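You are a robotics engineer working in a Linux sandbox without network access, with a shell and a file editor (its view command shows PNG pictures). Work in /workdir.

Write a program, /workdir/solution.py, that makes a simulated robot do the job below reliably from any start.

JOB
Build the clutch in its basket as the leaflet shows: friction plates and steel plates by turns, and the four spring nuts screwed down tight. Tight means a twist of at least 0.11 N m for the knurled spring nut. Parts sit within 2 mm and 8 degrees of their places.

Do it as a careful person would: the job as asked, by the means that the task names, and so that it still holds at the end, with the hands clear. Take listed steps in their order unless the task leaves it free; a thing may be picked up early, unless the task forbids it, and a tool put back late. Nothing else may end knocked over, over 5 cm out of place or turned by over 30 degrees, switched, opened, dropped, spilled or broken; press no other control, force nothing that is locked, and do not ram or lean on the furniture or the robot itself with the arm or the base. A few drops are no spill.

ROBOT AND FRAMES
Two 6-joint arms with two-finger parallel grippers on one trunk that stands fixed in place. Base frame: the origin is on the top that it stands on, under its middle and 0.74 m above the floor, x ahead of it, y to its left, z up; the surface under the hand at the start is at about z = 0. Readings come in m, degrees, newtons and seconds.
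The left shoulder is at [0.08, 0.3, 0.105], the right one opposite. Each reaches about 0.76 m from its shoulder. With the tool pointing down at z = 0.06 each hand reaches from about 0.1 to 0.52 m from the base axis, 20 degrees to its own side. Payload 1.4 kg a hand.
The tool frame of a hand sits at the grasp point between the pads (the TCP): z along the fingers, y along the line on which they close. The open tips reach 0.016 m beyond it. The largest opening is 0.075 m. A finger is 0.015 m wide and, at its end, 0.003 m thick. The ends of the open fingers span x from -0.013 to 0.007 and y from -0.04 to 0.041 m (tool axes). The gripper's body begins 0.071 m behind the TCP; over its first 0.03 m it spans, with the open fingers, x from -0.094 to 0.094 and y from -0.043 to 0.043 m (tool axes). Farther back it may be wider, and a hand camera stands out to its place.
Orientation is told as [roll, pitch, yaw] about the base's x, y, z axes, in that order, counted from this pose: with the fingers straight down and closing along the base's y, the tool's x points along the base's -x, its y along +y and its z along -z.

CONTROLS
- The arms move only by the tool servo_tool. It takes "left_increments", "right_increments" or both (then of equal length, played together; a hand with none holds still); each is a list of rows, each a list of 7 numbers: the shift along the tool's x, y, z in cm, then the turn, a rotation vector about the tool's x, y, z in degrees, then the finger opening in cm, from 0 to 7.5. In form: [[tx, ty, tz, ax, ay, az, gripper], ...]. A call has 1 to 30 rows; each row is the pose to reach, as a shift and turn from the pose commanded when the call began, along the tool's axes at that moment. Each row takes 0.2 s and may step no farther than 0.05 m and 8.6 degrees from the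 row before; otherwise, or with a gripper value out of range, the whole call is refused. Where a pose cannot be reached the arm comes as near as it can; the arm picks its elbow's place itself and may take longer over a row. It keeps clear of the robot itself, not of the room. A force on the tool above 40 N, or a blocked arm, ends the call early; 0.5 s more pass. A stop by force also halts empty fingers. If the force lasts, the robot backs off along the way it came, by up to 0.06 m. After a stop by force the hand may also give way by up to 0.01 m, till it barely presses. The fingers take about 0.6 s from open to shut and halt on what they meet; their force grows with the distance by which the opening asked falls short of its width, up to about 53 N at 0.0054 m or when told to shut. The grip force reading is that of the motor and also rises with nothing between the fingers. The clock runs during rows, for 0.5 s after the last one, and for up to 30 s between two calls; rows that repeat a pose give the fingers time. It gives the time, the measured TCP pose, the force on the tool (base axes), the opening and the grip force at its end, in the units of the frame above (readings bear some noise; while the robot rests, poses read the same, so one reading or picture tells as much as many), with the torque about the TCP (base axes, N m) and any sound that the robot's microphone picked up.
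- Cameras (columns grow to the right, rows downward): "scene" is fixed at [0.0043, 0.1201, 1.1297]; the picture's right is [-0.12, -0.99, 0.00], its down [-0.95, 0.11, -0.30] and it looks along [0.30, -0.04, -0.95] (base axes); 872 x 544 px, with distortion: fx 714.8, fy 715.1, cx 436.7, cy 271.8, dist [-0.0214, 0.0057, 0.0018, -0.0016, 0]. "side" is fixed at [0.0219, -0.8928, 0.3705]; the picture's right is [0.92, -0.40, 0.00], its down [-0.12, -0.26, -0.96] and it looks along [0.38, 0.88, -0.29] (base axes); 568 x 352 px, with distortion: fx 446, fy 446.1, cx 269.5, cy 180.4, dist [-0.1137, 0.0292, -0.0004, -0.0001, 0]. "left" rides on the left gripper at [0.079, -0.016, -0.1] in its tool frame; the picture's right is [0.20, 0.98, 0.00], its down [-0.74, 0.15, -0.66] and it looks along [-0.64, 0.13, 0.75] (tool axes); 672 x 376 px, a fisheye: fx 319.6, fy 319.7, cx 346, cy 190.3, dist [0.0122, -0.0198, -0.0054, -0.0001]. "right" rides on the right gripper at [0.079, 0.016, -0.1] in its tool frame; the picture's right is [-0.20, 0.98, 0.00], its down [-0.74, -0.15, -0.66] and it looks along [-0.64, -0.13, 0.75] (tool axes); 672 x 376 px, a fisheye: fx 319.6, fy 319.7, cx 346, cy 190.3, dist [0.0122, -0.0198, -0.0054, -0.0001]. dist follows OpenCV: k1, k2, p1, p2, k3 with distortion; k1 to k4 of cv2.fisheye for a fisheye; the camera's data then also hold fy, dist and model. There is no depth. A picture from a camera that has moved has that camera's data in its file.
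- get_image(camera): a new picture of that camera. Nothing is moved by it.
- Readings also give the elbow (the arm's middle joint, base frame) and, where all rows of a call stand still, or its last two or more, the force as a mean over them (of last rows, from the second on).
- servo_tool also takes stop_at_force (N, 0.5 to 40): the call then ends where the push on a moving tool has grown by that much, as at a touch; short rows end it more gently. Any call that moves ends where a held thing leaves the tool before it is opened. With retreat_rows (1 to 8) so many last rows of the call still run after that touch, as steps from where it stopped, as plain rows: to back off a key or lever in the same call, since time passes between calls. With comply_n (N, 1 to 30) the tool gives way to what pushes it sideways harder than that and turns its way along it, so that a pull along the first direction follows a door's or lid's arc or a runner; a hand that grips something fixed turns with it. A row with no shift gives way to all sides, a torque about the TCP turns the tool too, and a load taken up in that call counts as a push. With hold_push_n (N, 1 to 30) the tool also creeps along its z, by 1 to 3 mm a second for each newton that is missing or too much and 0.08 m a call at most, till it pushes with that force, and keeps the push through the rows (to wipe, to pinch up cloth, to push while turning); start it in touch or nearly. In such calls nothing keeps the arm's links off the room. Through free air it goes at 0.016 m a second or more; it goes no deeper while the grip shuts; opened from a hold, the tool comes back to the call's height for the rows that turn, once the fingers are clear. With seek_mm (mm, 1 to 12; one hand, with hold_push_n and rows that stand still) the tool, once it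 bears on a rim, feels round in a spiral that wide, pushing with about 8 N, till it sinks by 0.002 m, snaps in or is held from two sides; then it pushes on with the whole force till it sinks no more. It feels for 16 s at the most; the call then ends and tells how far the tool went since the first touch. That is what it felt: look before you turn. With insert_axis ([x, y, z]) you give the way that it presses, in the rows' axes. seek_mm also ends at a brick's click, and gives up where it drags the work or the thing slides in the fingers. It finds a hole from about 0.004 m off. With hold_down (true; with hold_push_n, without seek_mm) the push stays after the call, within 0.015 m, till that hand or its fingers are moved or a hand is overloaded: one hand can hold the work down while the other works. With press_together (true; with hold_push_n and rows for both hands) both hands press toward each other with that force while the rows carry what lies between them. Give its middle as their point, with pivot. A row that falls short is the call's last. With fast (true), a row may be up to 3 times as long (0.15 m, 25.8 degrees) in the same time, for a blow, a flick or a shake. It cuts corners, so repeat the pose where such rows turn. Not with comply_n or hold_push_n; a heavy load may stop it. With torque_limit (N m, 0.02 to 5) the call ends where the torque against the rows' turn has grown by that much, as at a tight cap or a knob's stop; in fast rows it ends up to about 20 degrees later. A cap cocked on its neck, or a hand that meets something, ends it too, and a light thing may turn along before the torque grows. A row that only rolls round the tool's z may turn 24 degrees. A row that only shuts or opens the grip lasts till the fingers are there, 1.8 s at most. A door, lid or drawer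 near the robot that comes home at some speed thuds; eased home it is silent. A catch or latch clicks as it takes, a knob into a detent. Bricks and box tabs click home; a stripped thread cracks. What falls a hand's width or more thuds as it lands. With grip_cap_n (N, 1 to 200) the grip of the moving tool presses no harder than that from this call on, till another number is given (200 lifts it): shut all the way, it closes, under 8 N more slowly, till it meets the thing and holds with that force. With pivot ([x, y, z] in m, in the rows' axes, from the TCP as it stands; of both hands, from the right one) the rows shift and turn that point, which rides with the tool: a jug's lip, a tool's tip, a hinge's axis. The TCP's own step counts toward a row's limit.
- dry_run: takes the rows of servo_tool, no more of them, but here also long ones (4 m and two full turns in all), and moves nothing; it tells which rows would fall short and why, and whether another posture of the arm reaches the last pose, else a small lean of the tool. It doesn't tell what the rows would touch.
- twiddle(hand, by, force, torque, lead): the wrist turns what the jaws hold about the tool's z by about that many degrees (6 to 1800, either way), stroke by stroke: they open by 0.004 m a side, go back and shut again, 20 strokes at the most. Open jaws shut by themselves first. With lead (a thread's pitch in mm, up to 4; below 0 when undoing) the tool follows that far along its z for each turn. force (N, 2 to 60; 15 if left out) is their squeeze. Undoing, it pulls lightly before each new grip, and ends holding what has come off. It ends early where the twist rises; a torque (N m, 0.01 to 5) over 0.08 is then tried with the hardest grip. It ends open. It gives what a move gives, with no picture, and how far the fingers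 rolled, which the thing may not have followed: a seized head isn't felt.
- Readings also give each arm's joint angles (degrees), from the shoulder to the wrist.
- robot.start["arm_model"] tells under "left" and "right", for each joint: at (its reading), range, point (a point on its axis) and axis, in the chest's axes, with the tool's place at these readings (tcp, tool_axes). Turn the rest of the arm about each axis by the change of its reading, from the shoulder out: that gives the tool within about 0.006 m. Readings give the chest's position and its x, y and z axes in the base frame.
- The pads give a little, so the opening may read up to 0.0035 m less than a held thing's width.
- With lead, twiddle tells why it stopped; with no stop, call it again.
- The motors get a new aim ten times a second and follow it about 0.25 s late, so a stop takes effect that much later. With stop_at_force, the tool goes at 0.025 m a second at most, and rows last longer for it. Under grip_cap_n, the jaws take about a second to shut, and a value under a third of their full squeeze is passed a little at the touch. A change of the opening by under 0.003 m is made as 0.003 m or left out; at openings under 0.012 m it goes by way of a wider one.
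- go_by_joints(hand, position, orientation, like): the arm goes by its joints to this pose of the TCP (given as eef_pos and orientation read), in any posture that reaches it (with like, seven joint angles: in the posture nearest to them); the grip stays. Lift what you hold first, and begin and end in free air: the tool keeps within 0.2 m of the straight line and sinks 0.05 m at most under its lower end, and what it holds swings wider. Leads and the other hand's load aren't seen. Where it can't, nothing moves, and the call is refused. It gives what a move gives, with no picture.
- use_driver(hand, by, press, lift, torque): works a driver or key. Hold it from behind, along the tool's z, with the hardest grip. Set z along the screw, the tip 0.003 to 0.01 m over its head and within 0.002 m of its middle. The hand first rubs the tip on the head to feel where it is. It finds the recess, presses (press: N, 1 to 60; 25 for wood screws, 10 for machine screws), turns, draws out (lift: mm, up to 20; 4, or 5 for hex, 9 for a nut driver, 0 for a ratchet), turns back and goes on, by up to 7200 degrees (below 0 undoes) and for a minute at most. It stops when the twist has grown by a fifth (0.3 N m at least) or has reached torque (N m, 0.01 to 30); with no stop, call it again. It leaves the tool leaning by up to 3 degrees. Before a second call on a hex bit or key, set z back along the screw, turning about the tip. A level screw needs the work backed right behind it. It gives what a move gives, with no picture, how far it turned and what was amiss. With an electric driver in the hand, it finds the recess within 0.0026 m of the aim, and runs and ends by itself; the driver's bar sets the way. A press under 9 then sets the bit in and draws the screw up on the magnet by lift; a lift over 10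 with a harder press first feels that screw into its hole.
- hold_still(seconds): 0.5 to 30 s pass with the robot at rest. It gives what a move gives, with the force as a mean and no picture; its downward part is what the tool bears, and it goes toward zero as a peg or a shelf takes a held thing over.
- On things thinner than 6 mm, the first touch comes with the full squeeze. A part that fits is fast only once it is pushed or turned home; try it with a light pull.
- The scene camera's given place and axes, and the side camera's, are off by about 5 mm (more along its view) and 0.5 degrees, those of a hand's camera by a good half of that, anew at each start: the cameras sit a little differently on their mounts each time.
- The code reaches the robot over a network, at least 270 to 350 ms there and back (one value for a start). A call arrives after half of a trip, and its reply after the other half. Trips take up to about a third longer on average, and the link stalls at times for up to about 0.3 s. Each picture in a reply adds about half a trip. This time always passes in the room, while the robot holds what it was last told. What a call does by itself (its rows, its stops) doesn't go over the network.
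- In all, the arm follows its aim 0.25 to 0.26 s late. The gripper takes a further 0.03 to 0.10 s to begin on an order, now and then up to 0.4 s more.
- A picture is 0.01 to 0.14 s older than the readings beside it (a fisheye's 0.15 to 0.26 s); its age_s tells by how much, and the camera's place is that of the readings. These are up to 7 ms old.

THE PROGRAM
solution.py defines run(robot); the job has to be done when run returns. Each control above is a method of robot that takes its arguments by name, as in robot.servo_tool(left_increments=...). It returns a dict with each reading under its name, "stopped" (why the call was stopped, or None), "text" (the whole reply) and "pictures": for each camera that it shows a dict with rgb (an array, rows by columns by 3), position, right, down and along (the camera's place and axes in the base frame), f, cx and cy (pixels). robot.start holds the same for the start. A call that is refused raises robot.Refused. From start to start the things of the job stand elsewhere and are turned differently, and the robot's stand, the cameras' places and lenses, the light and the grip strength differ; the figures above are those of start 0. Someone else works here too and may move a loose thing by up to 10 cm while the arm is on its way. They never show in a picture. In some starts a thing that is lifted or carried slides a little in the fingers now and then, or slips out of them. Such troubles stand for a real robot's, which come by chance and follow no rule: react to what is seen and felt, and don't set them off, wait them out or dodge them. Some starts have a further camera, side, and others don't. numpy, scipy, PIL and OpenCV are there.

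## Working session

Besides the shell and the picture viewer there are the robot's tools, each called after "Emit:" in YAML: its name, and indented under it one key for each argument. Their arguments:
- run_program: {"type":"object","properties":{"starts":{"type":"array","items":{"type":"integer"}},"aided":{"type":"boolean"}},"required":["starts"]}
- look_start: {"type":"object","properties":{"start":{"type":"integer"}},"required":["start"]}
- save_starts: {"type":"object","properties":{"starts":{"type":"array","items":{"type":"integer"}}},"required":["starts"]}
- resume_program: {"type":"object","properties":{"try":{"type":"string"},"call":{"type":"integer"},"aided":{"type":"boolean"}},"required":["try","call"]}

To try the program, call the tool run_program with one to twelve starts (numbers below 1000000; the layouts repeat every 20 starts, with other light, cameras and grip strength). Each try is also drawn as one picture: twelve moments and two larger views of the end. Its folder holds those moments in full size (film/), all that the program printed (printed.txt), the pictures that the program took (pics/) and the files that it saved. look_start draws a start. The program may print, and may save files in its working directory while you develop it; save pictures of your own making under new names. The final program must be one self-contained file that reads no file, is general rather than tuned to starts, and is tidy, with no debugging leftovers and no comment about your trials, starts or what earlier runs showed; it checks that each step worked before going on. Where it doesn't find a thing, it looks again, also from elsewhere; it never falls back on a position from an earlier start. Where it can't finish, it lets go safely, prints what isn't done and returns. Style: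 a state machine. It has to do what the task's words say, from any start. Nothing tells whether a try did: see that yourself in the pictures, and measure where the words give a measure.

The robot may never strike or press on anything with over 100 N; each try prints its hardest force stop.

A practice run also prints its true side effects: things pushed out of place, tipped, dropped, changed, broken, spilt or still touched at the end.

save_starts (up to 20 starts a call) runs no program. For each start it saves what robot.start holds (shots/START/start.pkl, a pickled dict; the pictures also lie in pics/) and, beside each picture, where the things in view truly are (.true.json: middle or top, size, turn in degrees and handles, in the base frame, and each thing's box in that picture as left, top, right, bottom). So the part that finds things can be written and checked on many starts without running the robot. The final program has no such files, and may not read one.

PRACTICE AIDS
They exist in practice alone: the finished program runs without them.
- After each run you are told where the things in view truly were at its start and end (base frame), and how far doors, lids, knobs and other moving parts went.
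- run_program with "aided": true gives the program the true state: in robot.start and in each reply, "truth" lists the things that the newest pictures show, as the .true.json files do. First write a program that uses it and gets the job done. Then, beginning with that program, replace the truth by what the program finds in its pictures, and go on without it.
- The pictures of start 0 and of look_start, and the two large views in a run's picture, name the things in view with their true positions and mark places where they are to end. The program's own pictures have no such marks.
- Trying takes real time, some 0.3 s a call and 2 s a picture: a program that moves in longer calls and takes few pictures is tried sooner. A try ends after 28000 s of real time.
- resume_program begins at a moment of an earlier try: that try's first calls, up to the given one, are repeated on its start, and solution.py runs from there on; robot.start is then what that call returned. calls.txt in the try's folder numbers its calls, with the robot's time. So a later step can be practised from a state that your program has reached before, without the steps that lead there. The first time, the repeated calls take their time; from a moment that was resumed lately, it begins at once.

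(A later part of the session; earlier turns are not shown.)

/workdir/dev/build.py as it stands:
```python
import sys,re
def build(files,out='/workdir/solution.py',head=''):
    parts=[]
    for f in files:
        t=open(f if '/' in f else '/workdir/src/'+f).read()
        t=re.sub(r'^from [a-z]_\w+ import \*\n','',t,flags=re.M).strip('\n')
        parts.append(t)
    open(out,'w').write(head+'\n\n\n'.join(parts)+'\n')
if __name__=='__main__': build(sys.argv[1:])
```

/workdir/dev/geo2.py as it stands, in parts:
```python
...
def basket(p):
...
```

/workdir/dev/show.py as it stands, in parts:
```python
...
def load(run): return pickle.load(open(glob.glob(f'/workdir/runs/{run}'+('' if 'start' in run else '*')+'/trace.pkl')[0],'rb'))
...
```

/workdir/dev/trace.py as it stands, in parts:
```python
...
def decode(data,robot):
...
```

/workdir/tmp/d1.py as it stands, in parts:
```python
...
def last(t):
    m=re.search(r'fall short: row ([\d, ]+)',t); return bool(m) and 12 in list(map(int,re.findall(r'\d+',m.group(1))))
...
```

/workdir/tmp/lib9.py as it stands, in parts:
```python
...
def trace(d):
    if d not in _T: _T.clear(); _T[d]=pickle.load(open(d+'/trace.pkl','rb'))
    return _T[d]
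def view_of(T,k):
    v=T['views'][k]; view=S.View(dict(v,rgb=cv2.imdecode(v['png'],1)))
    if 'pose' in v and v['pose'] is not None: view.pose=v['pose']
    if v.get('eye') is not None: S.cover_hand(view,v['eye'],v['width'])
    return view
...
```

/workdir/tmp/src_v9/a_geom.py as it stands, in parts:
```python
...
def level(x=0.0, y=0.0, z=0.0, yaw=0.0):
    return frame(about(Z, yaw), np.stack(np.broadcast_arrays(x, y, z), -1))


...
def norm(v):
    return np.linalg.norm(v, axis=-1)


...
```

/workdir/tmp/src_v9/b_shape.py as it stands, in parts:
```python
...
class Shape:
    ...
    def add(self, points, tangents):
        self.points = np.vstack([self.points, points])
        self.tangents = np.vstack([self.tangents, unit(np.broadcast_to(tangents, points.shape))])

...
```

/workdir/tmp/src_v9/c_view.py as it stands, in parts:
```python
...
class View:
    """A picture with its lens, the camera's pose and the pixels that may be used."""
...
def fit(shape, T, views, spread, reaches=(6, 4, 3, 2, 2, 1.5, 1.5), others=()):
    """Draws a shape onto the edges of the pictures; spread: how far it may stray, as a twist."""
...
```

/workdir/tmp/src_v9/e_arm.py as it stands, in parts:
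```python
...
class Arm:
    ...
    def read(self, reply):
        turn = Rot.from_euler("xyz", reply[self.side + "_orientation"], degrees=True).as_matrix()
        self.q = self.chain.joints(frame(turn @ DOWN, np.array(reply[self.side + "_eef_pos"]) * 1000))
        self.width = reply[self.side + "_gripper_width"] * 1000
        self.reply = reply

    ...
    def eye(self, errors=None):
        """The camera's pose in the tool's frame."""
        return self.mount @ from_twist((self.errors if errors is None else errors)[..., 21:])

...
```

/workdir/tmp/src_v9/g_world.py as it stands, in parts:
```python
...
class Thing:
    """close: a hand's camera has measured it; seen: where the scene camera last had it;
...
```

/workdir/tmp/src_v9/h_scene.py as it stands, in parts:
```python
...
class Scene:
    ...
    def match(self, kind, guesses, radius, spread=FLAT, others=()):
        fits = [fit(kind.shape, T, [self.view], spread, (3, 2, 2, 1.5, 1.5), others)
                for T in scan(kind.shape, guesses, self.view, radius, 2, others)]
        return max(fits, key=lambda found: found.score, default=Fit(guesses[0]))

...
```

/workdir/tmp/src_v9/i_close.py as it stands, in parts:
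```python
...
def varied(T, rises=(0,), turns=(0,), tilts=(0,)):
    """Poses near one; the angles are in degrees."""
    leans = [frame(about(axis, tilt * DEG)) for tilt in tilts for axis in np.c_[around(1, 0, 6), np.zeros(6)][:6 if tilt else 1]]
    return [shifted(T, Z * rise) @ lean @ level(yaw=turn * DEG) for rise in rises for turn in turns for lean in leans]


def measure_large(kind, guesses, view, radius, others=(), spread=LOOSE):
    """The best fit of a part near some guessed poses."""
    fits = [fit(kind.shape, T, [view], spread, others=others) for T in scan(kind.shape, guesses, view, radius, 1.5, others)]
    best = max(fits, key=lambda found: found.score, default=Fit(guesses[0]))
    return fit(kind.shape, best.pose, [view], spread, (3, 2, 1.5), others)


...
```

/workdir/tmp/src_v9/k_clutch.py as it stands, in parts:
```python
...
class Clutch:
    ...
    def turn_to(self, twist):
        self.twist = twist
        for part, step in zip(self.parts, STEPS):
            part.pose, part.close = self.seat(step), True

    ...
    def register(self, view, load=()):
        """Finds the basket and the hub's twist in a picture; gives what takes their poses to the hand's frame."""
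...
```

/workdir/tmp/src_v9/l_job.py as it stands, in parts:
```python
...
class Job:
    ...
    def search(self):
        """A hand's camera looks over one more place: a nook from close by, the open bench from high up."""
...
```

```bash
cd /workdir; cat dev/trace.py | cut -c1-220; tail -40 runs/040_start180/moves.txt | cut -c1-420
```

```text
# ======== development only ========
import pickle, base64, zlib, time as _time, traceback
np.set_printoptions(suppress=True,linewidth=200,precision=1)
KINDS={k.name:k for k in (BASKET,LEAFLET,*LARGE,*SMALL)}; KINDS.update({'tray%d'%s:TRAYS[s] for s in TRAYS}); KINDS.update({'fit%d'%s:FITTINGS[s] for s in TRAYS})
KEYS={id(k):n for n,k in KINDS.items()}
class Proxy:
    def __init__(s,r,n=0): s.r,s.n,s.t,s.start,s.Refused,s.pics=r,n,0,r.start,r.Refused,0
    def __getattr__(s,name):
        def call(**k):
            s.n+=1; a=getattr(s.r,name)(**k); s.t=a.get('time',s.t)
            if a.get('stopped') or 'sound' in a or name in('twiddle',): say('    [%d %s] %s | %s'%(s.n,name,a.get('stopped'),a.get('sound')))
            if name=='servo_tool' and 'out of reach' in a['text']: say('    [%d short] %s'%(s.n,' '.join(l for l in a['text'].split('\n') if 'reach' in l)[:300]))
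            if name=='dry_run' and 'short' in a['text']: say('    [%d dry] %s'%(s.n,a['text'][:120]))
            if 'left_eef_pos' in a and name!='dry_run':
                side=k.get('hand') or ('left' if 'left_increments' in k else 'right'); g=lambda n:a[side+'_'+n]
                CALLS.append('%d t%.1f %s %s %s r%d g%.2f %s %s w %.1f ff %.0f F %s M %s %s'%(s.n,s.t,NOW.get('state'),name[:5],side[0],len(k.get(side+'_increments',[])),k.get(side+'_increments',[[0]])[-1][-1],np.array(g
            return a
        return call
def encode(job):
    table={}
    def enc(o):
        if id(o) in KEYS: return ('K',KEYS[id(o)])
        if isinstance(o,Proxy): return ('R',)
        if isinstance(o,(View,Scene)): return ('V',None)
        if isinstance(o,(list,dict,tuple)) or hasattr(o,'__dict__'):
            if id(o) not in table:
                table[id(o)]=None; keep.append(o)
                table[id(o)]=(('list',[enc(v) for v in o]) if isinstance(o,(list,tuple)) else ('dict',{k:enc(v) for k,v in o.items() if k not in('pictures','truth')}) if isinstance(o,dict)
                    else (type(o).__name__,{k:enc(v) for k,v in o.__dict__.items() if k not in('grips','steps')}))
            return ('O',id(o))
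        return ('V',o)
    keep=[]; root=enc(job); return pickle.dumps((root,table))
def decode(data,robot):
    root,table=pickle.loads(data); made={}
    def dec(e):
        if e[0]=='K': return KINDS[e[1]]
        if e[0]=='R': return robot
        if e[0]=='V': return e[1]
        if e[1] not in made:
            c,body=table[e[1]]
            if c=='list': o=made[e[1]]=[]; o+=[dec(v) for v in body]
            elif c=='dict': o=made[e[1]]={}; o.update({k:dec(v) for k,v in body.items()})
            else: o=made[e[1]]=object.__new__(globals()[c]); o.__dict__.update({k:dec(v) for k,v in body.items()})
        return made[e[1]]
    job=dec(root); job.grips=all_grips()
    for k,v in dict(setbacks=0,blanks=[],calibrated=True,retries=0,lookouts=[],turned=0.0,rivals=[]).items(): job.__dict__.setdefault(k,v)
    for t in job.things: t.__dict__.setdefault('doubt',0.); t.__dict__.setdefault('handled',t is job.part); t.__dict__.setdefault('sided',t.kind is PIN)
    job.things[0]=stands(job.hands)
    for h in job.hands: h.__dict__.setdefault('barred',[]); h.__dict__.setdefault('bays',[np.array([20,h.sign*540,170.])])
    return job
CALLS=[]; LINES=[]; FITS=[]; VIEWS=[]; STATES=[]; NOW={}
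def say(*a): LINES.append(' '.join(map(str,a)))
_View=View.__init__
def _init(s,p):
    _View(s,p); s.no=len(VIEWS); VIEWS.append(dict({k:v for k,v in p.items() if k!='rgb'},call=NOW['robot'].n,state=NOW.get('state'),png=cv2.imencode('.png',p['rgb'])[1]))
View.__init__=_init
def _note(view,kind,f,guess,others=()):
    VIEWS[view.no].update(pose=view.pose,q=getattr(view,'q',None),width=getattr(view,'width',None),eye=view.arm.eye() if hasattr(view,'arm') else None)
    FITS.append((view.no,KEYS[id(kind)],f.pose,f.score,guess,[(next((n for n,k in KINDS.items() if k.shape is s),None),T) for s,T in others]))
_ml,_ms=measure_large,measure_small
def measure_large(kind,guesses,view,radius,others=(),spread=LOOSE):
    guess=guesses[len(guesses)//2]; f=_ml(kind,guesses,view,radius,others,spread); _note(view,kind,f,guess,others); d=to_twist(inv(guess)@f.pose)
    if NOW['state']!='calibrate': say('    v%d %s %.2f n%d d %s %s'%(view.no,kind.name[:8],f.score,f.count,f.pose[:3,3]-guess[:3,3],d[3:]/DEG))
    return f
def measure_small(kind,near,views,*a,**k):
    f=_ms(kind,near,views,*a,**k)
    for v in views: _note(v,kind,f,level(*near))
    say('    v%d %s %.2f at %s tilt %.0f'%(views[0].no,kind.name,f.score,f.pose[:3,3],tilt_of(f.pose)/DEG)); return f
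_fd=Clutch.find_due
def _find_due(s,view):
    seat,f=_fd(s,view); d=to_twist(inv(seat)@f.pose); _note(view,s.step.kind,f,seat,s.hiders(seat@inv(s.seat(s.step))))
    say('    DUE v%d %s %.2f n%d'%(view.no,s.step.kind.name,f.score,f.count),d[:3],d[3:]/DEG,'twist %.1f'%(s.twist/DEG)); return seat,f
Clutch.find_due=_find_due
_fallen=Scene.fallen
def _logfallen(s,kind,*a):
    P=_fallen(s,kind,*a); say('    FALLEN v%d'%s.view.no,[(p[:3,3].round().tolist(),round(tilt_of(p)/DEG)) for p in P]); return P
Scene.fallen=_logfallen
_sink=Hand.sink
def _logsink(s,goal,slack):
    n=NOW['robot'].n; r=_sink(s,goal,slack); say('    sink',r,'lag %.1f of %.1f'%(s.pose()[2,3]-goal[2,3],slack),'calls %d'%(NOW['robot'].n-n)); return r
Hand.sink=_logsink
_arrive=Hand.arrive
def _logarrive(s,goal,*a):
    n=NOW['robot'].n; _arrive(s,goal,*a); say('    arrive',(NOW['robot'].n-n+1)//2,s.pose()[:3,3]-goal[:3,3])
Hand.arrive=_logarrive
_play=Arm.play
def _logplay(s,c,**k):
    r=_play(s,c,**k); CALLS[-1]+=' LAG %s q %s sag %s'%(c[-1,:3,3]-s.chain.pose(s.q)[:3,3],(s.chain.joints(c[-1])-s.q)/DEG,s.sag/DEG); return r
Arm.play=_logplay
def _lean(T): return np.arccos(np.clip(-T[2,2],-1,1))/DEG
def _wrap(name):
    inner=getattr(Job,name)
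    def state(self):
        r=NOW['robot']; NOW['state']=name; nb=len(self.built) if self.clutch else 0; STATES.append((r.n,name,nb,zlib.compress(encode(self)))); t0=_time.process_time()
        say('%d t%.0f %s'%(r.n,r.t,name), (self.step.kind.name+' #%d'%nb) if name=='choose' else '')
        if name=='choose' and nb>=STOP_AT: return None
        try: nxt=inner(self)
        except (Trouble,r.Refused) as e: say('  TROUBLE',e); raise
        except Exception: say('  TROUBLE',traceback.format_exc()); raise
        h=getattr(self,'hand',None)
        if name=='plan' and self.move and self.move.arm: m=self.move; say('    %s %s cost %.1f at %s tilt %.0f lean %.0f/%.0f goal z %.0f gap %.0f held %s %.0fs'%(m.arm.side,'final' if self.final else 'ASIDE',m.cost,m.pi
        if name in('pick','align','study_load') and h.load: say('    width %.1f held %s'%(h.width,h.held[:3,3]))
        if name=='lower': say('    drop %.1f'%self.drop)
        if name=='screw': say('    turned %.0f stops %d sweep %.0f'%(self.turned/DEG,self.stops,-self.stroke[1][-1]/DEG))
        return nxt
    state.__name__=name; setattr(Job,name,state)
import re as _re
for _n in STATE_NAMES: _wrap(_n)
def run(robot):
    r=NOW['robot']=Proxy(robot,RESUME[0] if RESUME else 0)
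    try:
        if RESUME:
            job=decode(zlib.decompress(base64.b64decode(RESUME[2])),r); NOW['state']=RESUME[1]
            if 'experiment' in globals(): experiment(job)
            else: job.run(getattr(job,RESUME[1]))
        elif 'experiment' in globals(): NOW['state']='exp'; experiment(Job(r))
        else: job=Job(r); job.run(job.set_out)
    except Exception: say(traceback.format_exc()); print(traceback.format_exc()[-700:])
    print('t %.0f cpu %.0f'%(r.t,_time.process_time()))
    open('moves.txt','w').write('\n'.join(CALLS)+'\n'); open('trace.txt','w').write('\n'.join(LINES)+'\n'); pickle.dump(dict(fits=FITS,views=VIEWS,states=STATES),open('trace.pkl','wb'))
925 t1824.5 search servo r r1 g7.50 [ 390.1 -173.8  173.7] [5.8, 20.6, -77.0] w 74.8 ff 0 F [3.1, -0.5, 1.7] M [-0.04, 0.01, 0.05]  LAG [-3.7  2.5  3.2] q [ 0.3 -0.9  0.6  0.   0.5 -0.4] sag [-0.3  0.2 -0.2 -0.   0.2  0.4]
929 t1830.2 search servo r r16 g7.50 [ 101.4 -111.6  174.4] [10.6, 1.7, -38.6] w 74.8 ff 0 F [1.9, 0.6, 2.1] M [0.1, 0.01, 0.06]  LAG [-1.6 -3.  -2.8] q [ 0.5 -0.3  0.6  0.4 -0.4 -0.9] sag [-0.1 -0.2  0.1  0.1  0.2  0. ]
932 t1838.2 search servo r r30 g7.50 [ -88.9 -586.2  194. ] [-3.0, -10.3, -115.2] w 74.8 ff 0 F [3.5, 6.4, -4.5] M [-0.01, -0.02, -0.02] 
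933 t1839.7 search servo r r3 g7.50 [ -99.3 -584.2  194.8] [-3.3, -10.5, -115.9] w 74.8 ff 0 F [2.8, 2.9, -2.0] M [-0.07, -0.02, 0.01]  LAG [-2.7 -1.4 -1.6] q [-0.3  0.5 -0.3 -0.2  0.1  0.1] sag [ 0.2  0.1  0.2  0.2  0.  -0.4]
936 t1847.4 search servo l r30 g7.50 [514.6 215.3 167.7] [-18.0, 21.4, 82.7] w 75.0 ff 0 F [2.0, 0.6, 1.4] M [0.11, 0.11, -0.04] 
937 t1849.3 search servo l r5 g7.50 [512.3 160.6 165.9] [-16.7, 24.3, 80.8] w 75.0 ff 0 F [-3.2, 0.2, 0.2] M [0.05, 0.01, -0.02]  LAG [-1.4 -2.  -3.6] q [-0.2 -0.2  1.2 -0.8 -0.4  0.2] sag [-0.  -0.1 -0.3  0.4  0.   0.3]
940 t1857.4 search servo l r30 g7.50 [-50.8 603.  187.4] [-1.2, -10.6, 118.1] w 75.0 ff 0 F [-1.5, 6.0, 3.3] M [0.0, 0.0, 0.06] 
941 t1859.3 search servo l r5 g7.50 [-93.9 574.9 189. ] [1.7, -10.1, 120.1] w 75.0 ff 0 F [-0.6, 1.7, 0.8] M [0.01, 0.0, 0.02]  LAG [-2.6 -2.5  4.9] q [ 0.5 -0.3 -0.8  0.7  0.1 -0.4] sag [ 0.  -0.5  0.8 -0.2 -0.   0.1]
944 t1867.0 search servo r r30 g7.50 [ 517.4 -205.6  164.8] [20.3, 19.7, -78.4] w 74.8 ff 0 F [-8.1, 0.3, -3.0] M [0.01, -0.1, 0.07] 
945 t1868.9 search servo r r5 g7.50 [ 510.8 -151.5  164.7] [19.5, 22.8, -75.9] w 74.8 ff 0 F [-0.6, -0.5, 0.1] M [-0.01, 0.04, 0.01]  LAG [-0.5  2.3 -3.2] q [ 0.3  0.3  0.2 -0.1  0.1 -0.5] sag [-0.   0.   0.1  0.1  0.3 -0.3]
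948 t1877.0 search servo r r30 g7.50 [ -26.5 -625.3  190.2] [1.4, -10.9, -113.4] w 74.8 ff 0 F [-0.6, -5.5, 2.1] M [0.0, -0.06, -0.06] 
949 t1879.1 search servo r r6 g7.50 [ -96.9 -584.2  194.4] [-2.9, -10.5, -116.1] w 74.8 ff 0 F [-0.8, -2.9, 1.2] M [-0.04, -0.04, -0.04]  LAG [-3.7  3.5  3. ] q [-0.6 -0.4 -0.1  0.2 -0.3  0.6] sag [ 0.  -0.1  0.1  0.1 -0.1 -0.2]
952 t1884.8 search servo l r20 g7.50 [247.4 350.7 167.8] [-8.3, 1.4, 135.4] w 75.0 ff 0 F [0.4, 1.8, 1.9] M [-0.01, -0.06, -0.01]  LAG [-5.3 -1.8 -0. ] q [ 0.3 -0.8  0.3  0.9 -0.1 -0.1] sag [ 0.2 -0.  -0.4  0.2 -0.1 -0. ]
956 t1889.5 search servo l r11 g7.50 [426.1 351.5 163.8] [-7.3, 1.4, 120.9] w 75.0 ff 0 F [-4.1, 0.2, -1.6] M [-0.01, 0.03, -0.02]  LAG [ 4.8  2.2 -0. ] q [ 0.   0.7 -0.7 -0.5  0.2 -0.1] sag [ 0.4 -0.2 -0.2  0.5  0.1 -0.2]
959 t1896.6 search servo l r26 g7.50 [-99.  575.8 194.4] [2.1, -11.0, 120.3] w 75.0 ff 0 F [2.3, -3.3, -3.6] M [0.02, 0.0, 0.01]  LAG [-3.1  0.8 -0.1] q [ 0.3  0.9 -1.   0.5  0.2 -0.2] sag [ 0.3  0.  -0.3  0.   0.4 -0. ]
962 t1902.6 search servo r r21 g7.50 [ 251.7 -352.8  170.9] [10.5, 0.1, -131.6] w 74.8 ff 0 F [0.5, -2.0, 2.7] M [-0.03, 0.0, 0.04]  LAG [-2.8  2.6 -0.3] q [ 0.5 -0.6  0.3  0.5 -0.1 -0.5] sag [-0.2 -0.  -0.2  0.1 -0.   0.1]
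966 t1907.3 search servo r r12 g7.50 [ 435.  -345.4  166.6] [9.5, 0.5, -116.7] w 74.8 ff 0 F [-3.7, 0.2, -2.1] M [-0.02, 0.05, 0.03]  LAG [4.2 0.7 0.2] q [ 0.3  0.5 -0.5 -0.4 -0.  -0.2] sag [ 0.1 -0.1 -0.1  0.3 -0.  -0.1]
969 t1911.2 survey servo l r10 g7.50 [ 21.5 529.6 173.1] [1.6, -6.8, 101.3] w 75.0 ff 0 F [-0.3, 3.8, 1.6] M [-0.05, 0.04, 0.01]  LAG [-0.9 -0.8  0.9] q [ 0.3 -0.4  0.1 -0.1 -0.3 -0.6] sag [ 0.2  0.3 -0.5  0.2  0.1  0. ]
971 t1916.7 survey servo r r21 g7.50 [  16.8 -534.7  173.9] [-3.3, -8.7, -96.9] w 74.8 ff 0 F [-0.2, -2.7, 1.2] M [0.02, -0.02, -0.07]  LAG [-1.7  1.7  1. ] q [-0.3 -0.4  0.2  0.1 -0.2  0.4] sag [ 0.1 -0.  -0.2  0.  -0.2 -0.3]
975 t1924.5 search servo l r24 g7.50 [386.5 179.9 172.7] [-2.1, 21.9, 82.5] w 75.0 ff 0 F [-2.4, 0.1, -1.7] M [0.07, 0.04, -0.01]  LAG [ 1.1 -0.8 -0.5] q [ 0.   0.1  0.2 -0.5 -0.4 -0.1] sag [ 0.4  0.2 -0.3  0.1  0.1 -0.5]
979 t1929.8 search servo l r15 g7.50 [102.3 120.2 170.6] [-8.6, 2.4, 42.8] w 75.0 ff 0 F [1.8, -1.0, 2.2] M [-0.05, 0.05, -0.08]  LAG [ 0.7  2.2 -2.9] q [ 0.1  0.1  0.4  0.1  0.4 -0. ] sag [ 0.3 -0.2  0.2 -0.1  0.  -0.4]
982 t1937.0 search servo l r26 g7.50 [ 19.9 527.6 168.5] [2.0, -6.1, 100.7] w 75.0 ff 0 F [1.0, -2.3, -0.9] M [-0.04, -0.03, 0.02]  LAG [-4.4  2.7  1.7] q [ 0.8  0.5 -0.9  0.1  0.1 -0.8] sag [ 0.3  0.3  0.1 -0.1  0.  -0.3]
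985 t1943.8 search servo r r25 g7.50 [ 388.  -174.3  175.5] [5.8, 20.6, -77.1] w 74.8 ff 0 F [-0.5, -0.3, -1.3] M [-0.05, 0.01, 0.01]  LAG [ 1.2  4.5 -0.9] q [ 0.6  0.4 -0.2 -0.2  0.3 -0.8] sag [-0.   0.  -0.2 -0.1 -0.  -0. ]
989 t1949.3 search servo r r16 g7.50 [ 101.3 -110.8  173. ] [10.5, 1.8, -39.1] w 74.8 ff 0 F [0.8, 1.9, 0.5] M [0.01, 0.06, 0.07]  LAG [-1.4 -2.5 -1.3] q [ 0.6 -0.2  0.2  0.5 -0.6 -0.6] sag [ 0.2 -0.   0.  -0.1 -0.  -0.3]
992 t1956.7 search servo r r27 g7.50 [  19.9 -535.4  173.5] [-3.3, -8.4, -96.5] w 74.8 ff 0 F [1.4, 1.9, -2.3] M [0.0, -0.04, -0.03]  LAG [-4.  -2.3 -1.1] q [-0.7  0.5 -0.2 -0.4 -0.1  0.7] sag [ 0.4  0.2 -0.1  0.1 -0.1 -0.4]
995 t1964.2 search servo l r29 g7.50 [509.  163.6 161.8] [-16.7, 24.2, 80.6] w 75.0 ff 0 F [-3.8, 1.0, -1.9] M [0.06, 0.06, -0.04]  LAG [ 3.4 -1.5 -0.7] q [-0.   0.8 -0.9 -0.1 -0.5  0.1] sag [ 0.5  0.1 -0.3  0.1 -0.1 -0.4]
998 t1972.1 search servo l r29 g7.50 [ 21.9 529.  173.7] [1.6, -6.6, 100.4] w 75.0 ff 0 F [0.0, 3.3, 1.3] M [0.03, -0.03, 0.04]  LAG [-5.  -2.7  0.4] q [ 1.  -0.5  0.4 -0.1  0.3 -0.6] sag [ 0.3  0.2 -0.5  0.1 -0.1 -0.3]
1001 t1979.7 search servo r r29 g7.50 [ 511.7 -151.   163.5] [19.4, 22.4, -76.0] w 74.8 ff 0 F [-2.9, -0.5, -1.4] M [-0.01, 0.02, 0.0]  LAG [0.7 0.6 0.2] q [-0.   0.1 -0.  -0.2  0.4  0. ] sag [-0.2  0.1  0.  -0.   0.1  0.1]
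1004 t1987.5 search servo r r29 g7.50 [  17.5 -534.3  173.2] [-2.8, -8.5, -96.6] w 74.8 ff 0 F [0.8, -2.6, 1.5] M [-0.01, -0.06, -0.03]  LAG [-2.9  2.7  0.8] q [-0.4 -0.6  0.4  0.  -0.5  0.5] sag [-0.2 -0.2  0.2 -0.   0.1  0.2]
1007 t1992.2 search servo l r15 g7.50 [245.2 351.6 166.4] [-8.5, 1.3, 135.7] w 75.0 ff 0 F [1.8, 0.9, 1.7] M [0.02, -0.07, -0.03]  LAG [-3.3 -0.6 -0.1] q [ 0.3 -0.  -0.1  0.8  0.  -0.2] sag [ 0.6  0.1 -0.1 -0.1 -0.1 -0.3]
1011 t1997.0 search servo l r12 g7.50 [431.1 353.8 161. ] [-7.2, 1.1, 120.7] w 75.0 ff 0 F [-3.4, 0.4, -1.9] M [-0.02, 0.04, 0.0]  LAG [1.3 1.1 0.7] q [ 0.1 -0.2  0.2 -0.6 -0.  -0.1] sag [ 0.5  0.3 -0.3  0.3  0.1 -0.4]
1014 t2003.1 search servo l r21 g7.50 [ 17.1 527.  172.3] [2.2, -6.9, 101.0] w 75.0 ff 0 F [0.1, 2.3, 1.0] M [0.03, 0.02, 0.03]  LAG [-1.2 -2.8  1.2] q [ 0.3 -0.5  0.2  0.3  0.1 -0.2] sag [ 0.4 -0.3  0.2 -0.1  0.2 -0.1]
1017 t2008.0 search servo r r16 g7.50 [ 250.2 -349.7  170.7] [10.6, 0.1, -131.2] w 74.8 ff 0 F [0.7, -1.7, 0.6] M [0.02, -0.04, 0.02]  LAG [-2.4  0.3 -1.6] q [-0.2 -0.2  0.3  0.3  0.  -0. ] sag [-0.2 -0.2  0.1 -0.1 -0.   0.2]
1021 t2012.8 search servo r r12 g7.50 [ 434.9 -346.9  166.4] [9.6, 0.5, -117.1] w 74.8 ff 0 F [-4.3, 0.1, -2.2] M [0.01, 0.05, -0.01]  LAG [ 4.7 -0.4 -1.5] q [ 0.1  0.8 -0.6 -0.5  0.   0.3] sag [-0.3  0.2  0.1  0.   0.   0.2]
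1023 t2015.6 begin_search servo l r6 g7.50 [ 16.9 526.6 172.3] [2.3, -6.9, 101.0] w 75.0 ff 0 F [0.3, 1.6, 0.7] M [0.01, 0.02, 0.04]  LAG [-1.  -2.4  1.2] q [ 0.3 -0.4  0.1  0.3 -0.  -0.2] sag [ 0.2 -0.1 -0.   0.  -0.1 -0. ]
1024 t2018.2 begin_search servo l r9 g7.50 [ 19.5 522.1 196.9] [2.3, -9.2, 101.2] w 75.0 ff 0 F [0.4, 0.6, -0.3] M [-0.02, 0.01, -0.01]  LAG [-1.2 -0.4  3.2] q [ 0.3 -0.5 -0.3  0.1 -0.1 -0.3] sag [ 0.2 -0.1 -0.   0.  -0.1 -0. ]
1025 t2020.3 begin_search servo r r6 g7.50 [ 435.3 -346.8  166.6] [9.7, 0.6, -117.0] w 74.8 ff 0 F [-3.2, -0.2, -1.2] M [0.01, 0.06, -0.02]  LAG [ 4.3 -0.5 -1.7] q [ 0.1  0.8 -0.6 -0.4 -0.1  0.2] sag [-0.2  0.2 -0.1 -0.2 -0.2  0.1]
1026 t2023.0 begin_search servo r r9 g7.50 [ 432.5 -347.5  189.8] [9.8, 0.4, -117.1] w 74.8 ff 0 F [-1.8, 0.5, -2.7] M [-0.01, -0.06, 0.02]  LAG [ 0.4 -0.5 -1. ] q [-0.1  0.4 -0.4  0.3  0.   0. ] sag [-0.2  0.2 -0.1 -0.2 -0.2  0.1]
1028 t2026.2 begin_search servo l r10 g7.50 [-97.4 577.7 193.6] [1.5, -10.8, 119.8] w 75.0 ff 0 F [0.9, -1.7, -1.4] M [-0.04, -0.04, -0.04]  LAG [-3.   1.3 -1.1] q [ 0.5  0.6 -0.5 -0.1 -0.3 -0.1] sag [ 0.4 -0.  -0.  -0.1 -0.2 -0.3]
1030 t2033.0 begin_search servo r r27 g7.50 [-100.4 -584.2  195.5] [-3.2, -10.6, -116.1] w 74.8 ff 0 F [0.4, -1.3, 0.8] M [-0.02, -0.03, -0.03]  LAG [-3.9 -0.  -0.9] q [-0.5  0.4 -0.3 -0.1 -0.1  0.6] sag [-0.2  0.  -0.1 -0.  -0.   0.1]
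```

```bash
cd /workdir; cat > tmp/tq.py <<'EOF'
import glob,re,numpy as np,sys
np.set_printoptions(suppress=True,precision=1,linewidth=200)
rows=[]
for d in sorted(glob.glob('/workdir/runs/03[89]_*')+glob.glob('/workdir/runs/040_*')):
    T=open(d+'/trace.txt').read(); M={int(l.split()[0]):l for l in open(d+'/moves.txt') if l.strip()}
    for m in re.finditer(r'\[(\d+) servo_tool\] (.*torque.*)',T):
        n=int(m.group(1))
        P=lambda k:np.array(re.search(r'g\S+ \[(.*?)\]',M[k]).group(1).split(),float)
        ks=[k for k in range(n-1,n+6) if k in M]
        if 'screw' not in M[n]: continue
        pre=max(k for k in M if k<n and ' r4 g0.00' in M[k] or k==min(M))
        rows.append((d[-12:],n,pre,m.group(2),[(k,P(k)-P(pre)) for k in ks if k>=n],M))
print(len(rows)); print(rows[0][3])
for r in rows[:0]: print(r[0],r[1],[str(p) for k,p in r[4]])
A=np.array([[p for k,p in r[4][:3]] for r in rows]); 
for i in range(3): print(i,'mean',A[:,i].mean(0),'sd',A[:,i].std(0),'min z',A[:,i,2].min(),'max xy',np.linalg.norm(A[:,i,:2],axis=1).max())
for i in np.argsort(-np.linalg.norm(A[:,2],axis=1))[:3]:
    r=rows[i]; print(r[0],r[1],r[3])
    for k in range(r[2]-1,r[1]+7):
        if k in r[5]: print('  ',re.sub(r' q \[.*','',r[5][k].strip())[:200])
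EOF
python3 tmp/tq.py
```

```text
116
stopped in row 15 (right hand): the torque grew by the amount asked; the commanded pose is now the measured one | None
0 mean [-0.2 -0.2 -0.4] sd [2.  1.4 1.6] min z -6.099999999999994 max xy 8.287339742040283
1 mean [-0.4 -0.1 -0.4] sd [1.8 1.4 1.5] min z -6.0 max xy 7.02281994643177
2 mean [-0.5 -0.  -0.4] sd [1.9 1.5 1.7] min z -6.199999999999989 max xy 7.94795571200548
038_start215 1051 stopped in row 27 (left hand): the torque grew by the amount asked; the commanded pose is now the measured one | None
   1049 t2150.5 screw servo l r2 g2.16 [265.5  73.8 116.5] [-1.7, 1.4, 65.8] w 21.2 ff 0 F [3.0, -1.4, 1.8] M [0.02, 0.04, -0.03]  LAG [-3.5 -1.1 -5. ]
   1050 t2152.4 screw servo l r4 g0.00 [265.6  73.7 116.4] [-1.7, 1.4, 65.8] w 18.7 ff 53 F [0.9, -0.4, -0.5] M [0.06, 0.09, -0.02]  LAG [-3.6 -1.  -4.9]
   1051 t2162.6 screw servo l r27 g0.00 [262.   73.5 114.4] [0.7, -2.1, -82.4] w 18.7 ff 53 F [-0.1, 0.0, 0.0] M [0.04, 0.02, 0.07]  LAG [-5.7 -2.2 -5.5]
   1052 t2164.2 screw servo l r4 g0.00 [260.8  72.5 114.3] [0.8, -1.9, -83.3] w 18.7 ff 53 F [-0.1, 4.0, 0.8] M [-0.13, 0.09, 0.18]  LAG [-4.2 -2.6 -6.4]
   1053 t2166.0 screw servo l r5 g2.65 [258.2  70.8 113.6] [0.4, -2.0, -84.5] w 26.6 ff 0 F [0.8, 1.8, 0.9] M [-0.01, 0.02, 0.0]  LAG [-1.6 -0.9 -5.7]
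   1054 t2172.2 screw servo l r27 g2.65 [263.8  71.9 110.7] [-0.9, 1.0, 65.1] w 26.6 ff 0 F [3.0, -1.9, 1.3] M [-0.04, 0.01, -0.03]  LAG [-1.4  1.3  0.7]
   1056 t2175.3 screw servo l r6 g2.65 [263.9  73.8 112.5] [-0.9, 1.2, 65.1] w 26.6 ff 0 F [1.2, -1.9, -1.1] M [-0.01, -0.03, 0.02]  LAG [1.5 1.  4.5]
   1057 t2177.2 screw servo l r5 g2.65 [264.6  75.1 124.2] [-1.1, 1.2, 65.1] w 26.6 ff 0 F [0.6, -1.3, -1.7] M [0.0, 0.0, -0.03]  LAG [1.7 1.2 4.4]
038_start231 1204 stopped in row 24 (right hand): the torque grew by the amount asked; the commanded pose is now the measured one | None
   1202 t2630.9 screw servo r r2 g2.16 [246.7 -25.8 114.8] [1.8, 2.6, 87.4] w 21.4 ff 0 F [0.8, 1.4, 0.5] M [-0.01, 0.01, 0.02]  LAG [ 1.3 -0.4 -0.3]
   1203 t2632.8 screw servo r r4 g0.00 [246.9 -25.9 114.8] [1.8, 2.7, 87.4] w 18.5 ff 57 F [-0.3, 1.2, 0.6] M [-0.01, 0.05, 0.05]  LAG [ 1.1 -0.3 -0.3]
   1204 t2642.6 screw servo r r26 g0.00 [238.7 -27.1 111.3] [-3.1, 0.4, -52.5] w 18.5 ff 57 F [-0.9, -0.4, 0.1] M [0.0, -0.03, -0.04]  LAG [ 0.3 -0.5  1.8]
   1205 t2644.3 screw servo r r4 g0.00 [240.3 -28.3 111.5] [-3.4, 0.2, -52.0] w 18.5 ff 56 F [-2.7, -1.7, -0.2] M [0.04, 0.03, -0.07]  LAG [ 2.6 -1.2  0.2]
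   1206 t2646.4 screw servo r r5 g2.65 [240.6 -29.2 111.5] [-3.4, 0.1, -51.7] w 26.4 ff 0 F [-2.8, -1.1, -2.0] M [0.08, 0.0, -0.08]  LAG [ 2.3 -0.3  0.2]
   1207 t2652.6 screw servo r r26 g2.65 [248.3 -27.8 114.8] [2.2, 2.2, 93.3] w 26.4 ff 0 F [1.4, 1.4, 0.1] M [0.03, 0.0, 0.0]  LAG [-0.2  0.1  2.5]
   1209 t2656.5 screw servo r r9 g2.65 [246.6 -26.3 115. ] [2.0, 2.8, 88.8] w 26.4 ff 0 F [-1.1, -2.7, -1.8] M [0.02, 0.02, 0.05]  LAG [ 0.4  1.  -0.9]
   1210 t2657.8 screw servo r r2 g2.16 [246.6 -26.2 114.9] [2.0, 2.8, 88.8] w 21.4 ff 0 F [-1.6, -2.1, -0.2] M [0.01, 0.0, 0.03]  LAG [ 0.4  0.9 -0.8]
038_start217 1098 stopped in row 26 (left hand): the torque grew by the amount asked; the commanded pose is now the measured one | None
   1096 t2245.7 screw servo l r2 g2.16 [285.6  71.4 120. ] [-2.3, 3.8, 72.6] w 21.4 ff 0 F [0.0, -1.1, -0.6] M [0.06, -0.01, 0.05]  LAG [-0.7  0.3  0.5]
   1097 t2247.6 screw servo l r4 g0.00 [285.8  71.3 120.1] [-2.4, 3.8, 72.6] w 18.9 ff 55 F [1.7, -0.7, 0.2] M [0.09, 0.08, -0.02]  LAG [-0.9  0.4  0.4]
   1098 t2255.7 screw servo l r27 g0.00 [282.4  68.6 114. ] [-0.5, -4.7, -75.6] w 18.9 ff 55 F [-1.2, 0.7, -0.7] M [-0.04, 0.05, 0.04]  LAG [-0.9 -0.3  1.4]
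   1099 t2257.4 screw servo l r4 g0.00 [282.4  68.1 114.2] [-0.8, -4.2, -76.5] w 18.9 ff 55 F [0.1, 1.3, -0.7] M [-0.04, -0.13, 0.17]  LAG [-1.  -1.5 -0.1]
   1100 t2259.5 screw servo l r5 g2.65 [282.6  67.8 113.9] [-0.9, -4.3, -77.2] w 26.9 ff 0 F [-0.6, 1.5, -1.0] M [0.04, -0.02, 0.09]  LAG [-1.2 -1.2  0.2]
   1101 t2265.7 screw servo l r27 g2.65 [286.1  70.2 122.1] [-2.6, 3.9, 72.1] w 26.9 ff 0 F [3.6, -1.3, 0.7] M [0.03, 0.02, -0.02]  LAG [-1.4  0.1  0.5]
   1103 t2268.9 screw servo l r6 g2.65 [286.1  71.6 118.4] [-2.0, 3.8, 71.4] w 26.9 ff 0 F [-1.1, 0.2, 1.2] M [0.04, -0.02, 0.04]  LAG [ 0.   0.5 -3. ]
   1104 t2270.2 screw servo l r2 g2.16 [286.3  71.4 118.4] [-2.1, 4.0, 71.0] w 21.8 ff 0 F [0.1, -0.9, 1.3] M [-0.03, 0.01, 0.02]  LAG [-0.2  0.7 -3. ]
```

```bash
cd /workdir; cat tmp/lib9.py; cat tmp/bore.py; grep -n "PIN = \|BEARING = \|def pin\|def bearing" -A12 src/b_shape.py | head -70; grep -n "def has_colour" -A22 src/*.py; grep -n "def take_view" -A14 src/*.py; grep -n "def likeness" -A14 src/*.py; cat > tmp/h1.py <<'EOF'
import glob,re,numpy as np
first=[];second=[];last=[];chk=[]
for d in sorted(glob.glob('/workdir/runs/03[89]_*')+glob.glob('/workdir/runs/040_*')):
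    st=None;k=0;seq=[]
    for l in open(d+'/trace.txt'):
        m=re.match(r'\d+ t\d+ (\w+)',l)
        if m:
            if m.group(1)=='reach_nut': seq=[]
            if m.group(1)=='check' and st=='screw' and len(seq)>8: first.append(seq[0]); second.append(seq[1]); last.append(seq[-1]); k=1
            st=m.group(1)
        m=re.search(r'DUE v\d+ \S*.*nut ([\d.]+) n\d+ \[(.*?)\]',l)
        if m:
            z=float(m.group(2).split()[2])
            if st=='screw': seq.append(z)
            elif st=='check' and k: chk.append(z); k=0
for n,a in (('first',first),('second',second),('last',last),('check',chk)): print(n,len(a),np.percentile(a,[0,5,50,95,100]).round(2))
EOF
python3 tmp/h1.py
```

```text
import sys,glob,re,pickle,cv2,numpy as np,importlib.util,zlib
sp=importlib.util.spec_from_file_location('sol','/workdir/solution.py'); S=importlib.util.module_from_spec(sp); sp.loader.exec_module(S)
S.NOW['robot']=type('R',(),{'n':0}); S.NOW['state']='x'
_T={}
def trace(d):
    if d not in _T: _T.clear(); _T[d]=pickle.load(open(d+'/trace.pkl','rb'))
    return _T[d]
def view_of(T,k):
    v=T['views'][k]; view=S.View(dict(v,rgb=cv2.imdecode(v['png'],1)))
    if 'pose' in v and v['pose'] is not None: view.pose=v['pose']
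    if v.get('eye') is not None: S.cover_hand(view,v['eye'],v['width'])
    return view
def job_at(T,call,state=None):
    s=[s for s in T['states'] if s[0]<=call and state in (None,s[1])][-1]
    return S.decode(zlib.decompress(s[3]),None)
from lib9 import *
out=[]; ins=[]
def ring(kind,T,view,others):
    pts=S.carry(T,np.c_[S.around(47.5,0,72),np.full(72,3.)]); keep=view.usable(view.pixels(pts))
    for n,P in others:
        if n:
            loc=S.carry(S.inv(P),np.vstack([view.pose[:3,3],pts])); keep&=~S.KINDS[n].shape.hides(loc[1:],loc[0])
    c,r=view.pixels(pts[keep]).round().astype(int).T
    return view.colour(kind.colour)[r,c].sum()/(keep.sum()+1),keep.sum()
for d in sorted(glob.glob('/workdir/runs/03[589]_start*')):
    T=trace(d); L=open(d+'/trace.txt').read()
    for m in re.finditer(r'DUE v(\d+) (bearing) (\S+) n\d+ (\[.*?\])',L):
        k=int(m.group(1)); f=[f for f in T['fits'] if f[0]==k and f[1]==m.group(2)][-1]; view=view_of(T,k)
        out.append((round(float(view.likeness(S.BORE,f[2]@S.level(z=6))),2),float(m.group(3)),round(float(S.tint(S.BEARING,f[2],view)),2),d[-12:],k))
    for f in T['fits']:
        if T['views'][f[0]]['state']=='inspect' and f[1] in('friction plate','steel plate','pressure plate') and f[3]>0.3:
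            t,n=ring(S.KINDS[f[1]],f[2],view_of(T,f[0]),f[5]); ins.append((f[1],round(float(t),2),int(n),round(float(f[3]),2),d[-12:],f[0]))
for o in sorted(out): print(o)
for k in ('friction plate','steel plate','pressure plate'):
    l=sorted(x[1:] for x in ins if x[0]==k); print(k,len(l),l[:10])
228:def pin_shape():
229-    s = Shape()
230-    s.ring(7.3, 11.1, 28)
231-    s.ring(7.3, 0, 28)
232-    s.ring(3.4, -13, 14)
233-    s.wall(7.3, 0, 11.1, 8)
234-    s.wall(3.4, -13, 0, 8)
235-    s.tube(0, 7.4, 0, 11.2)
236-    s.tube(0, 3.4, -13, 1)
237-    return s
238-
239-
240-PITCH = 144.0  # between the plates on a tray
src/i_close.py:85:def has_colour(kind, T, view, others):
src/i_close.py-86-    """Whether a part's colour shows at this pose: on the rim of a plate, or anywhere on a small part."""
src/i_close.py-87-    if kind is HUB or kind is STEEL and tilt_of(T) > 20 * DEG:  # these may mirror any colour
src/i_close.py-88-        return True
src/i_close.py-89-    if kind in LARGE:
src/i_close.py-90-        rim = carry(T, np.c_[around(47.5, 0, 72), np.full(72, 3)])
src/i_close.py-91-        column, row = view.pixels(rim[view.shows(rim, others)]).round().astype(int).T
src/i_close.py-92-        return view.colour(kind.colour)[row, column].sum() > 0.66 * (len(row) + 1)
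src/i_close.py-93-    inside = np.zeros_like(view.free)
src/i_close.py-94-    cv2.fillConvexPoly(inside, cv2.convexHull(view.pixels(carry(T, kind.hull)).round().astype(np.int32)), 1)
src/i_close.py-95-    return (view.colour(kind.colour) * inside).sum() > 0.25 * ((inside * view.free).sum() + 1)
src/i_close.py-96-
src/i_close.py-97-
src/i_close.py-98-def fuse(fits, floor):
src/i_close.py-99-    """The mean of several fits of a round part, each weighed by what it knows."""
src/i_close.py-100-    first, normal, pull = fits[0].pose, 0, 0
src/i_close.py-101-    for found in fits:
src/i_close.py-102-        turn = np.kron(np.eye(2), first[:3, :3].T @ found.pose[:3, :3])
src/i_close.py-103-        scale = whitener(found.information, floor) @ turn.T
src/i_close.py-104-        relative = inv(first) @ found.pose
src/i_close.py-105-        normal = normal + scale.T @ scale
src/i_close.py-106-        pull = pull + scale.T @ scale @ to_twist(frame(tipped(relative[:3, 2]), relative[:3, 3]))
src/i_close.py-107-    return first @ from_twist(np.linalg.solve(normal, pull))
src/f_calib.py:11:def take_view(arm, picture):
src/f_calib.py-12-    view = View(picture)
src/f_calib.py-13-    view.arm, view.q, view.width = arm, arm.q, arm.width
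src/f_calib.py-14-    place_view(view)
src/f_calib.py-15-    return view
src/f_calib.py-16-
src/f_calib.py-17-
src/f_calib.py-18-def place_view(view):
src/f_calib.py-19-    view.pose = view.arm.pose(view.q) @ view.arm.eye()
src/f_calib.py-20-    view.directions = None
src/f_calib.py-21-    cover_hand(view, view.arm.eye(), view.width)
src/f_calib.py-22-
src/f_calib.py-23-
src/f_calib.py-24-def whitener(information, floor):
src/f_calib.py-25-    """Scales a twist's residual by how well a fit knows it."""
src/c_view.py:146:    def likeness(self, shape, T, others=()):
src/c_view.py-147-        """How well the picture's edges agree with a shape at this pose."""
src/c_view.py-148-        points, tangents = self.outline(shape, T, others)
src/c_view.py-149-        return self.agreement(*self.normals(T, points, tangents)[:2]) if len(points) >= 8 else 0.0
src/c_view.py-150-
src/c_view.py-151-
src/c_view.py-152-class Fit:
src/c_view.py-153-    def __init__(self, pose, score=0.0, information=None, count=0):
src/c_view.py-154-        self.pose, self.score, self.information, self.count = pose, score, information, count
src/c_view.py-155-
src/c_view.py-156-
src/c_view.py-157-def fit(shape, T, views, spread, reaches=(6, 4, 3, 2, 2, 1.5, 1.5), others=()):
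src/c_view.py-158-    """Draws a shape onto the edges of the pictures; spread: how far it may stray, as a twist."""
src/c_view.py-159-    start, prior = T, np.diag(np.asarray(spread, float) ** -2)
src/c_view.py-160-    for step, reach in enumerate(reaches):
first 57 [4.6  4.9  5.7  6.12 6.7 ]
second 57 [3.8  4.4  5.1  5.62 6.  ]
last 57 [-1.2  -1.1  -0.2   0.42  0.7 ]
check 57 [-2.6  -1.3   0.3   4.08  7.5 ]
```

```bash
cd /workdir; python3 dev/mk.py >/dev/null; grep -n "def measure_large" -A26 src/*.py | cut -c1-170; cat > tmp/pinok.py <<'EOF'
from lib9 import *
import json
from scipy.spatial.transform import Rotation
def score(cl,view):
    offset=cl.register(view); out=[]
    for part in cl.parts:
        if part.kind in (S.BEARING,S.PIN):
            others=[(p.kind.shape,offset@p.pose) for p in [cl.basket]+cl.parts if p is not part]
            f=S.fit(part.kind.shape,offset@part.pose,[view],[0.6,0.6,0.6,0.01,0.01,0.001],(3,2,2,1.5),others)
            out+=[round(float(f.score),2),f.count,round(float(S.norm((f.pose-offset@part.pose)[:3,3])),1)]
    return out
res=[]
for d in sorted(glob.glob('/workdir/runs/03[89]_start*')+glob.glob('/workdir/runs/040_start*')):
    T=trace(d); st=[s for s in T['states'] if s[1]=='check' and s[2]>=17]
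    for s in st:
        job=S.decode(zlib.decompress(s[3]),None); cl=job.clutch
        ks=[k for k,v in enumerate(T['views']) if v['state']=='check' and s[0]<v['call']<s[0]+12]
        if not ks: continue
        cl.add(job.part)
        try: print(d[-12:],s[2],ks[0],score(cl,view_of(T,ks[0])))
        except S.Trouble as e: print(d,e)
        keep=cl
# the tipped bearing
cl=keep
while len(cl.parts)<len(S.STEPS): cl.add(S.Thing(S.NUT,np.eye(4)))
for run,b,ns in (('322',(265,72,-3),(1133,1310,1494,1698)),):
  for n in ns:
    j=json.load(open(f'/workdir/runs/049_start{run}/pics/{n}_left.json')); view=S.View(dict(j,rgb=cv2.imread(f'/workdir/runs/049_start{run}/pics/{n}_left.png')[...,::-1].copy()))
    f=max((S.measure_large(S.BASKET,S.varied(S.level(b[0],b[1],0,(b[2]+t)*S.DEG),(-8,0,8),(-5,0,5)),view,30,[]) for t in (0,90,180,270)),key=lambda f:f.score)
    cl.basket.pose=f.pose; cl.turn_to(0); print('NEG',n,round(f.score,2),score(cl,view))
EOF
cd tmp; python3 pinok.py 2>&1 | tail -90
```

```text
src/i_close.py:24:def measure_large(kind, guesses, view, radius, others=(), spread=LOOSE):
src/i_close.py-25-    """The best fit of a part near some guessed poses."""
src/i_close.py-26-    fits = [fit(kind.shape, T, [view], spread, others=others) for T in scan(kind.shape, guesses, view, radius, 1.5, others)]
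src/i_close.py-27-    best = max(fits, key=lambda found: found.score, default=Fit(guesses[0]))
src/i_close.py-28-    return fit(kind.shape, best.pose, [view], spread, (3, 2, 1.5), others)
src/i_close.py-29-
src/i_close.py-30-
src/i_close.py-31-def explained(kind, view, pixels, things):
src/i_close.py-32-    """Which of these pixels may owe a small part's colour to the things that are known."""
src/i_close.py-33-    points = view.ground(pixels, np.arange(110, -1, -2.5))
src/i_close.py-34-    shaded, alike = np.zeros(points.shape[:2], bool), np.zeros(points.shape[:2], bool)
src/i_close.py-35-    for thing in things:
src/i_close.py-36-        low, high = thing.bounds()
src/i_close.py-37-        near = ((points > low - 2) & (points < high + 2)).all(-1)
src/i_close.py-38-        if thing.kind is BASKET and kind.colour == "blue":
src/i_close.py-39-            alike[near] |= (thing.distance(points[near]) < 1) & (points[near][:, 2] < 11)
src/i_close.py-40-        elif thing.kind is PRESSURE:
src/i_close.py-41-            shaded[near] |= thing.distance(points[near]) < 0
src/i_close.py-42-        elif thing.kind.colour == kind.colour or thing.kind is LEAFLET or kind.colour == "grey" and thing.kind is FRICTION:
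src/i_close.py-43-            alike[near] |= thing.distance(points[near]) < 1.5
src/i_close.py-44-    return (alike & (np.cumsum(shaded, 0) == 0)).any(0)
src/i_close.py-45-
src/i_close.py-46-
src/i_close.py-47-def find_blobs(kind, near, view, things, reach):
src/i_close.py-48-    """The outlines of patches of a small part's colour, the nearest to a point first."""
src/i_close.py-49-    mask = view.colour(kind.colour) > 0.5
src/i_close.py-50-    if kind.colour == "grey":
038_start203 17 210 [0.82, 85, 0.7, 0.57, 59, 0.5]
038_start203 18 234 [0.75, 87, 0.4, 0.56, 59, 0.3]
038_start203 19 260 [0.69, 61, 0.5, 0.6, 44, 0.7]
038_start203 20 285 [0.81, 77, 0.4, 0.62, 42, 0.5]
038_start206 17 178 [0.65, 83, 0.5, 0.5, 59, 0.6]
038_start206 18 204 [0.61, 69, 0.7, 0.47, 59, 0.7]
038_start206 19 230 [0.7, 77, 0.3, 0.53, 60, 0.4]
038_start206 20 241 [0.64, 79, 0.5, 0.47, 43, 0.4]
038_start206 20 280 [0.67, 75, 0.7, 0.54, 43, 0.7]
038_start207 17 175 [0.74, 79, 0.7, 0.59, 59, 0.9]
038_start207 18 199 [0.77, 87, 0.5, 0.58, 59, 0.1]
038_start207 19 225 [0.76, 64, 0.4, 0.62, 59, 0.8]
038_start207 20 250 [0.79, 78, 0.7, 0.58, 42, 0.2]
038_start209 17 178 [0.66, 74, 0.6, 0.48, 59, 0.7]
038_start209 18 202 [0.66, 67, 0.5, 0.49, 60, 0.4]
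038_start209 19 228 [0.78, 80, 0.7, 0.41, 59, 0.3]
038_start209 20 254 [0.57, 79, 0.9, 0.27, 43, 0.5]
038_start210 17 174 [0.71, 76, 0.4, 0.52, 59, 0.4]
038_start210 18 199 [0.74, 71, 0.3, 0.54, 59, 0.2]
038_start210 19 225 [0.67, 62, 0.4, 0.58, 60, 0.4]
038_start210 20 249 [0.75, 79, 0.5, 0.45, 59, 0.3]
038_start211 17 180 [0.64, 76, 0.4, 0.48, 59, 0.3]
038_start211 18 205 [0.78, 87, 0.4, 0.55, 59, 0.1]
038_start211 19 231 [0.62, 75, 0.5, 0.45, 59, 0.6]
038_start211 20 260 [0.54, 76, 0.5, 0.5, 42, 0.8]
038_start213 17 171 [0.64, 79, 0.6, 0.52, 42, 0.7]
038_start213 18 195 [0.63, 88, 0.8, 0.41, 59, 0.9]
038_start213 19 237 [0.6, 89, 1.1, 0.25, 59, 0.4]
038_start213 19 240 [0.61, 84, 0.7, 0.4, 59, 1.0]
038_start213 20 264 [0.71, 78, 0.6, 0.57, 42, 0.2]
038_start214 17 169 [0.68, 81, 0.8, 0.51, 59, 0.7]
038_start214 18 195 [0.71, 77, 0.4, 0.52, 60, 0.3]
038_start214 19 220 [0.66, 88, 0.4, 0.51, 59, 0.3]
038_start214 20 244 [0.78, 75, 0.5, 0.64, 41, 0.5]
038_start215 17 169 [0.69, 83, 0.6, 0.5, 59, 0.6]
038_start215 18 195 [0.64, 69, 0.6, 0.5, 60, 0.6]
038_start215 19 219 [0.78, 73, 0.5, 0.63, 59, 0.6]
038_start215 20 245 [0.67, 79, 0.9, 0.63, 43, 1.0]
038_start216 17 161 [0.74, 74, 0.6, 0.54, 60, 1.1]
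038_start216 18 185 [0.72, 67, 0.3, 0.57, 59, 0.2]
038_start216 19 210 [0.76, 74, 0.3, 0.57, 59, 0.5]
038_start216 20 234 [0.68, 76, 0.8, 0.56, 42, 1.1]
038_start217 17 177 [0.67, 76, 0.4, 0.49, 59, 0.4]
038_start217 18 203 [0.64, 65, 0.5, 0.47, 59, 0.3]
038_start217 19 235 [0.63, 76, 0.3, 0.63, 59, 0.3]
038_start217 20 260 [0.6, 76, 0.6, 0.44, 43, 0.8]
038_start231 17 170 [0.71, 78, 0.6, 0.56, 41, 0.4]
038_start231 18 196 [0.68, 83, 0.4, 0.54, 59, 0.4]
038_start231 19 220 [0.71, 80, 0.5, 0.56, 59, 0.5]
038_start231 20 248 [0.63, 79, 0.8, 0.54, 42, 0.8]
039_start161 17 188 [0.8, 78, 0.4, 0.64, 42, 0.2]
039_start161 18 213 [0.72, 88, 0.6, 0.54, 59, 0.5]
039_start163 17 228 [0.74, 78, 0.5, 0.56, 42, 0.5]
039_start163 18 253 [0.7, 87, 0.4, 0.62, 59, 0.4]
039_start168 17 183 [0.7, 79, 0.5, 0.59, 59, 0.5]
039_start168 18 209 [0.63, 69, 0.2, 0.51, 59, 0.1]
039_start174 17 185 [0.67, 74, 0.4, 0.47, 59, 0.6]
039_start174 18 209 [0.63, 84, 0.6, 0.52, 59, 0.2]
039_start178 17 186 [0.77, 75, 0.6, 0.52, 59, 0.9]
039_start178 18 211 [0.68, 66, 0.4, 0.5, 59, 0.8]
NEG 1133 0.53 [0.2, 69, 0.4, 0.39, 60, 0.7]
NEG 1310 0.52 [0.31, 74, 0.4, 0.29, 59, 0.1]
NEG 1494 0.41 [0.25, 75, 0.6, 0.2, 43, 0.7]
NEG 1698 0.33 [0.29, 71, 0.3, 0.29, 59, 0.3]
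```

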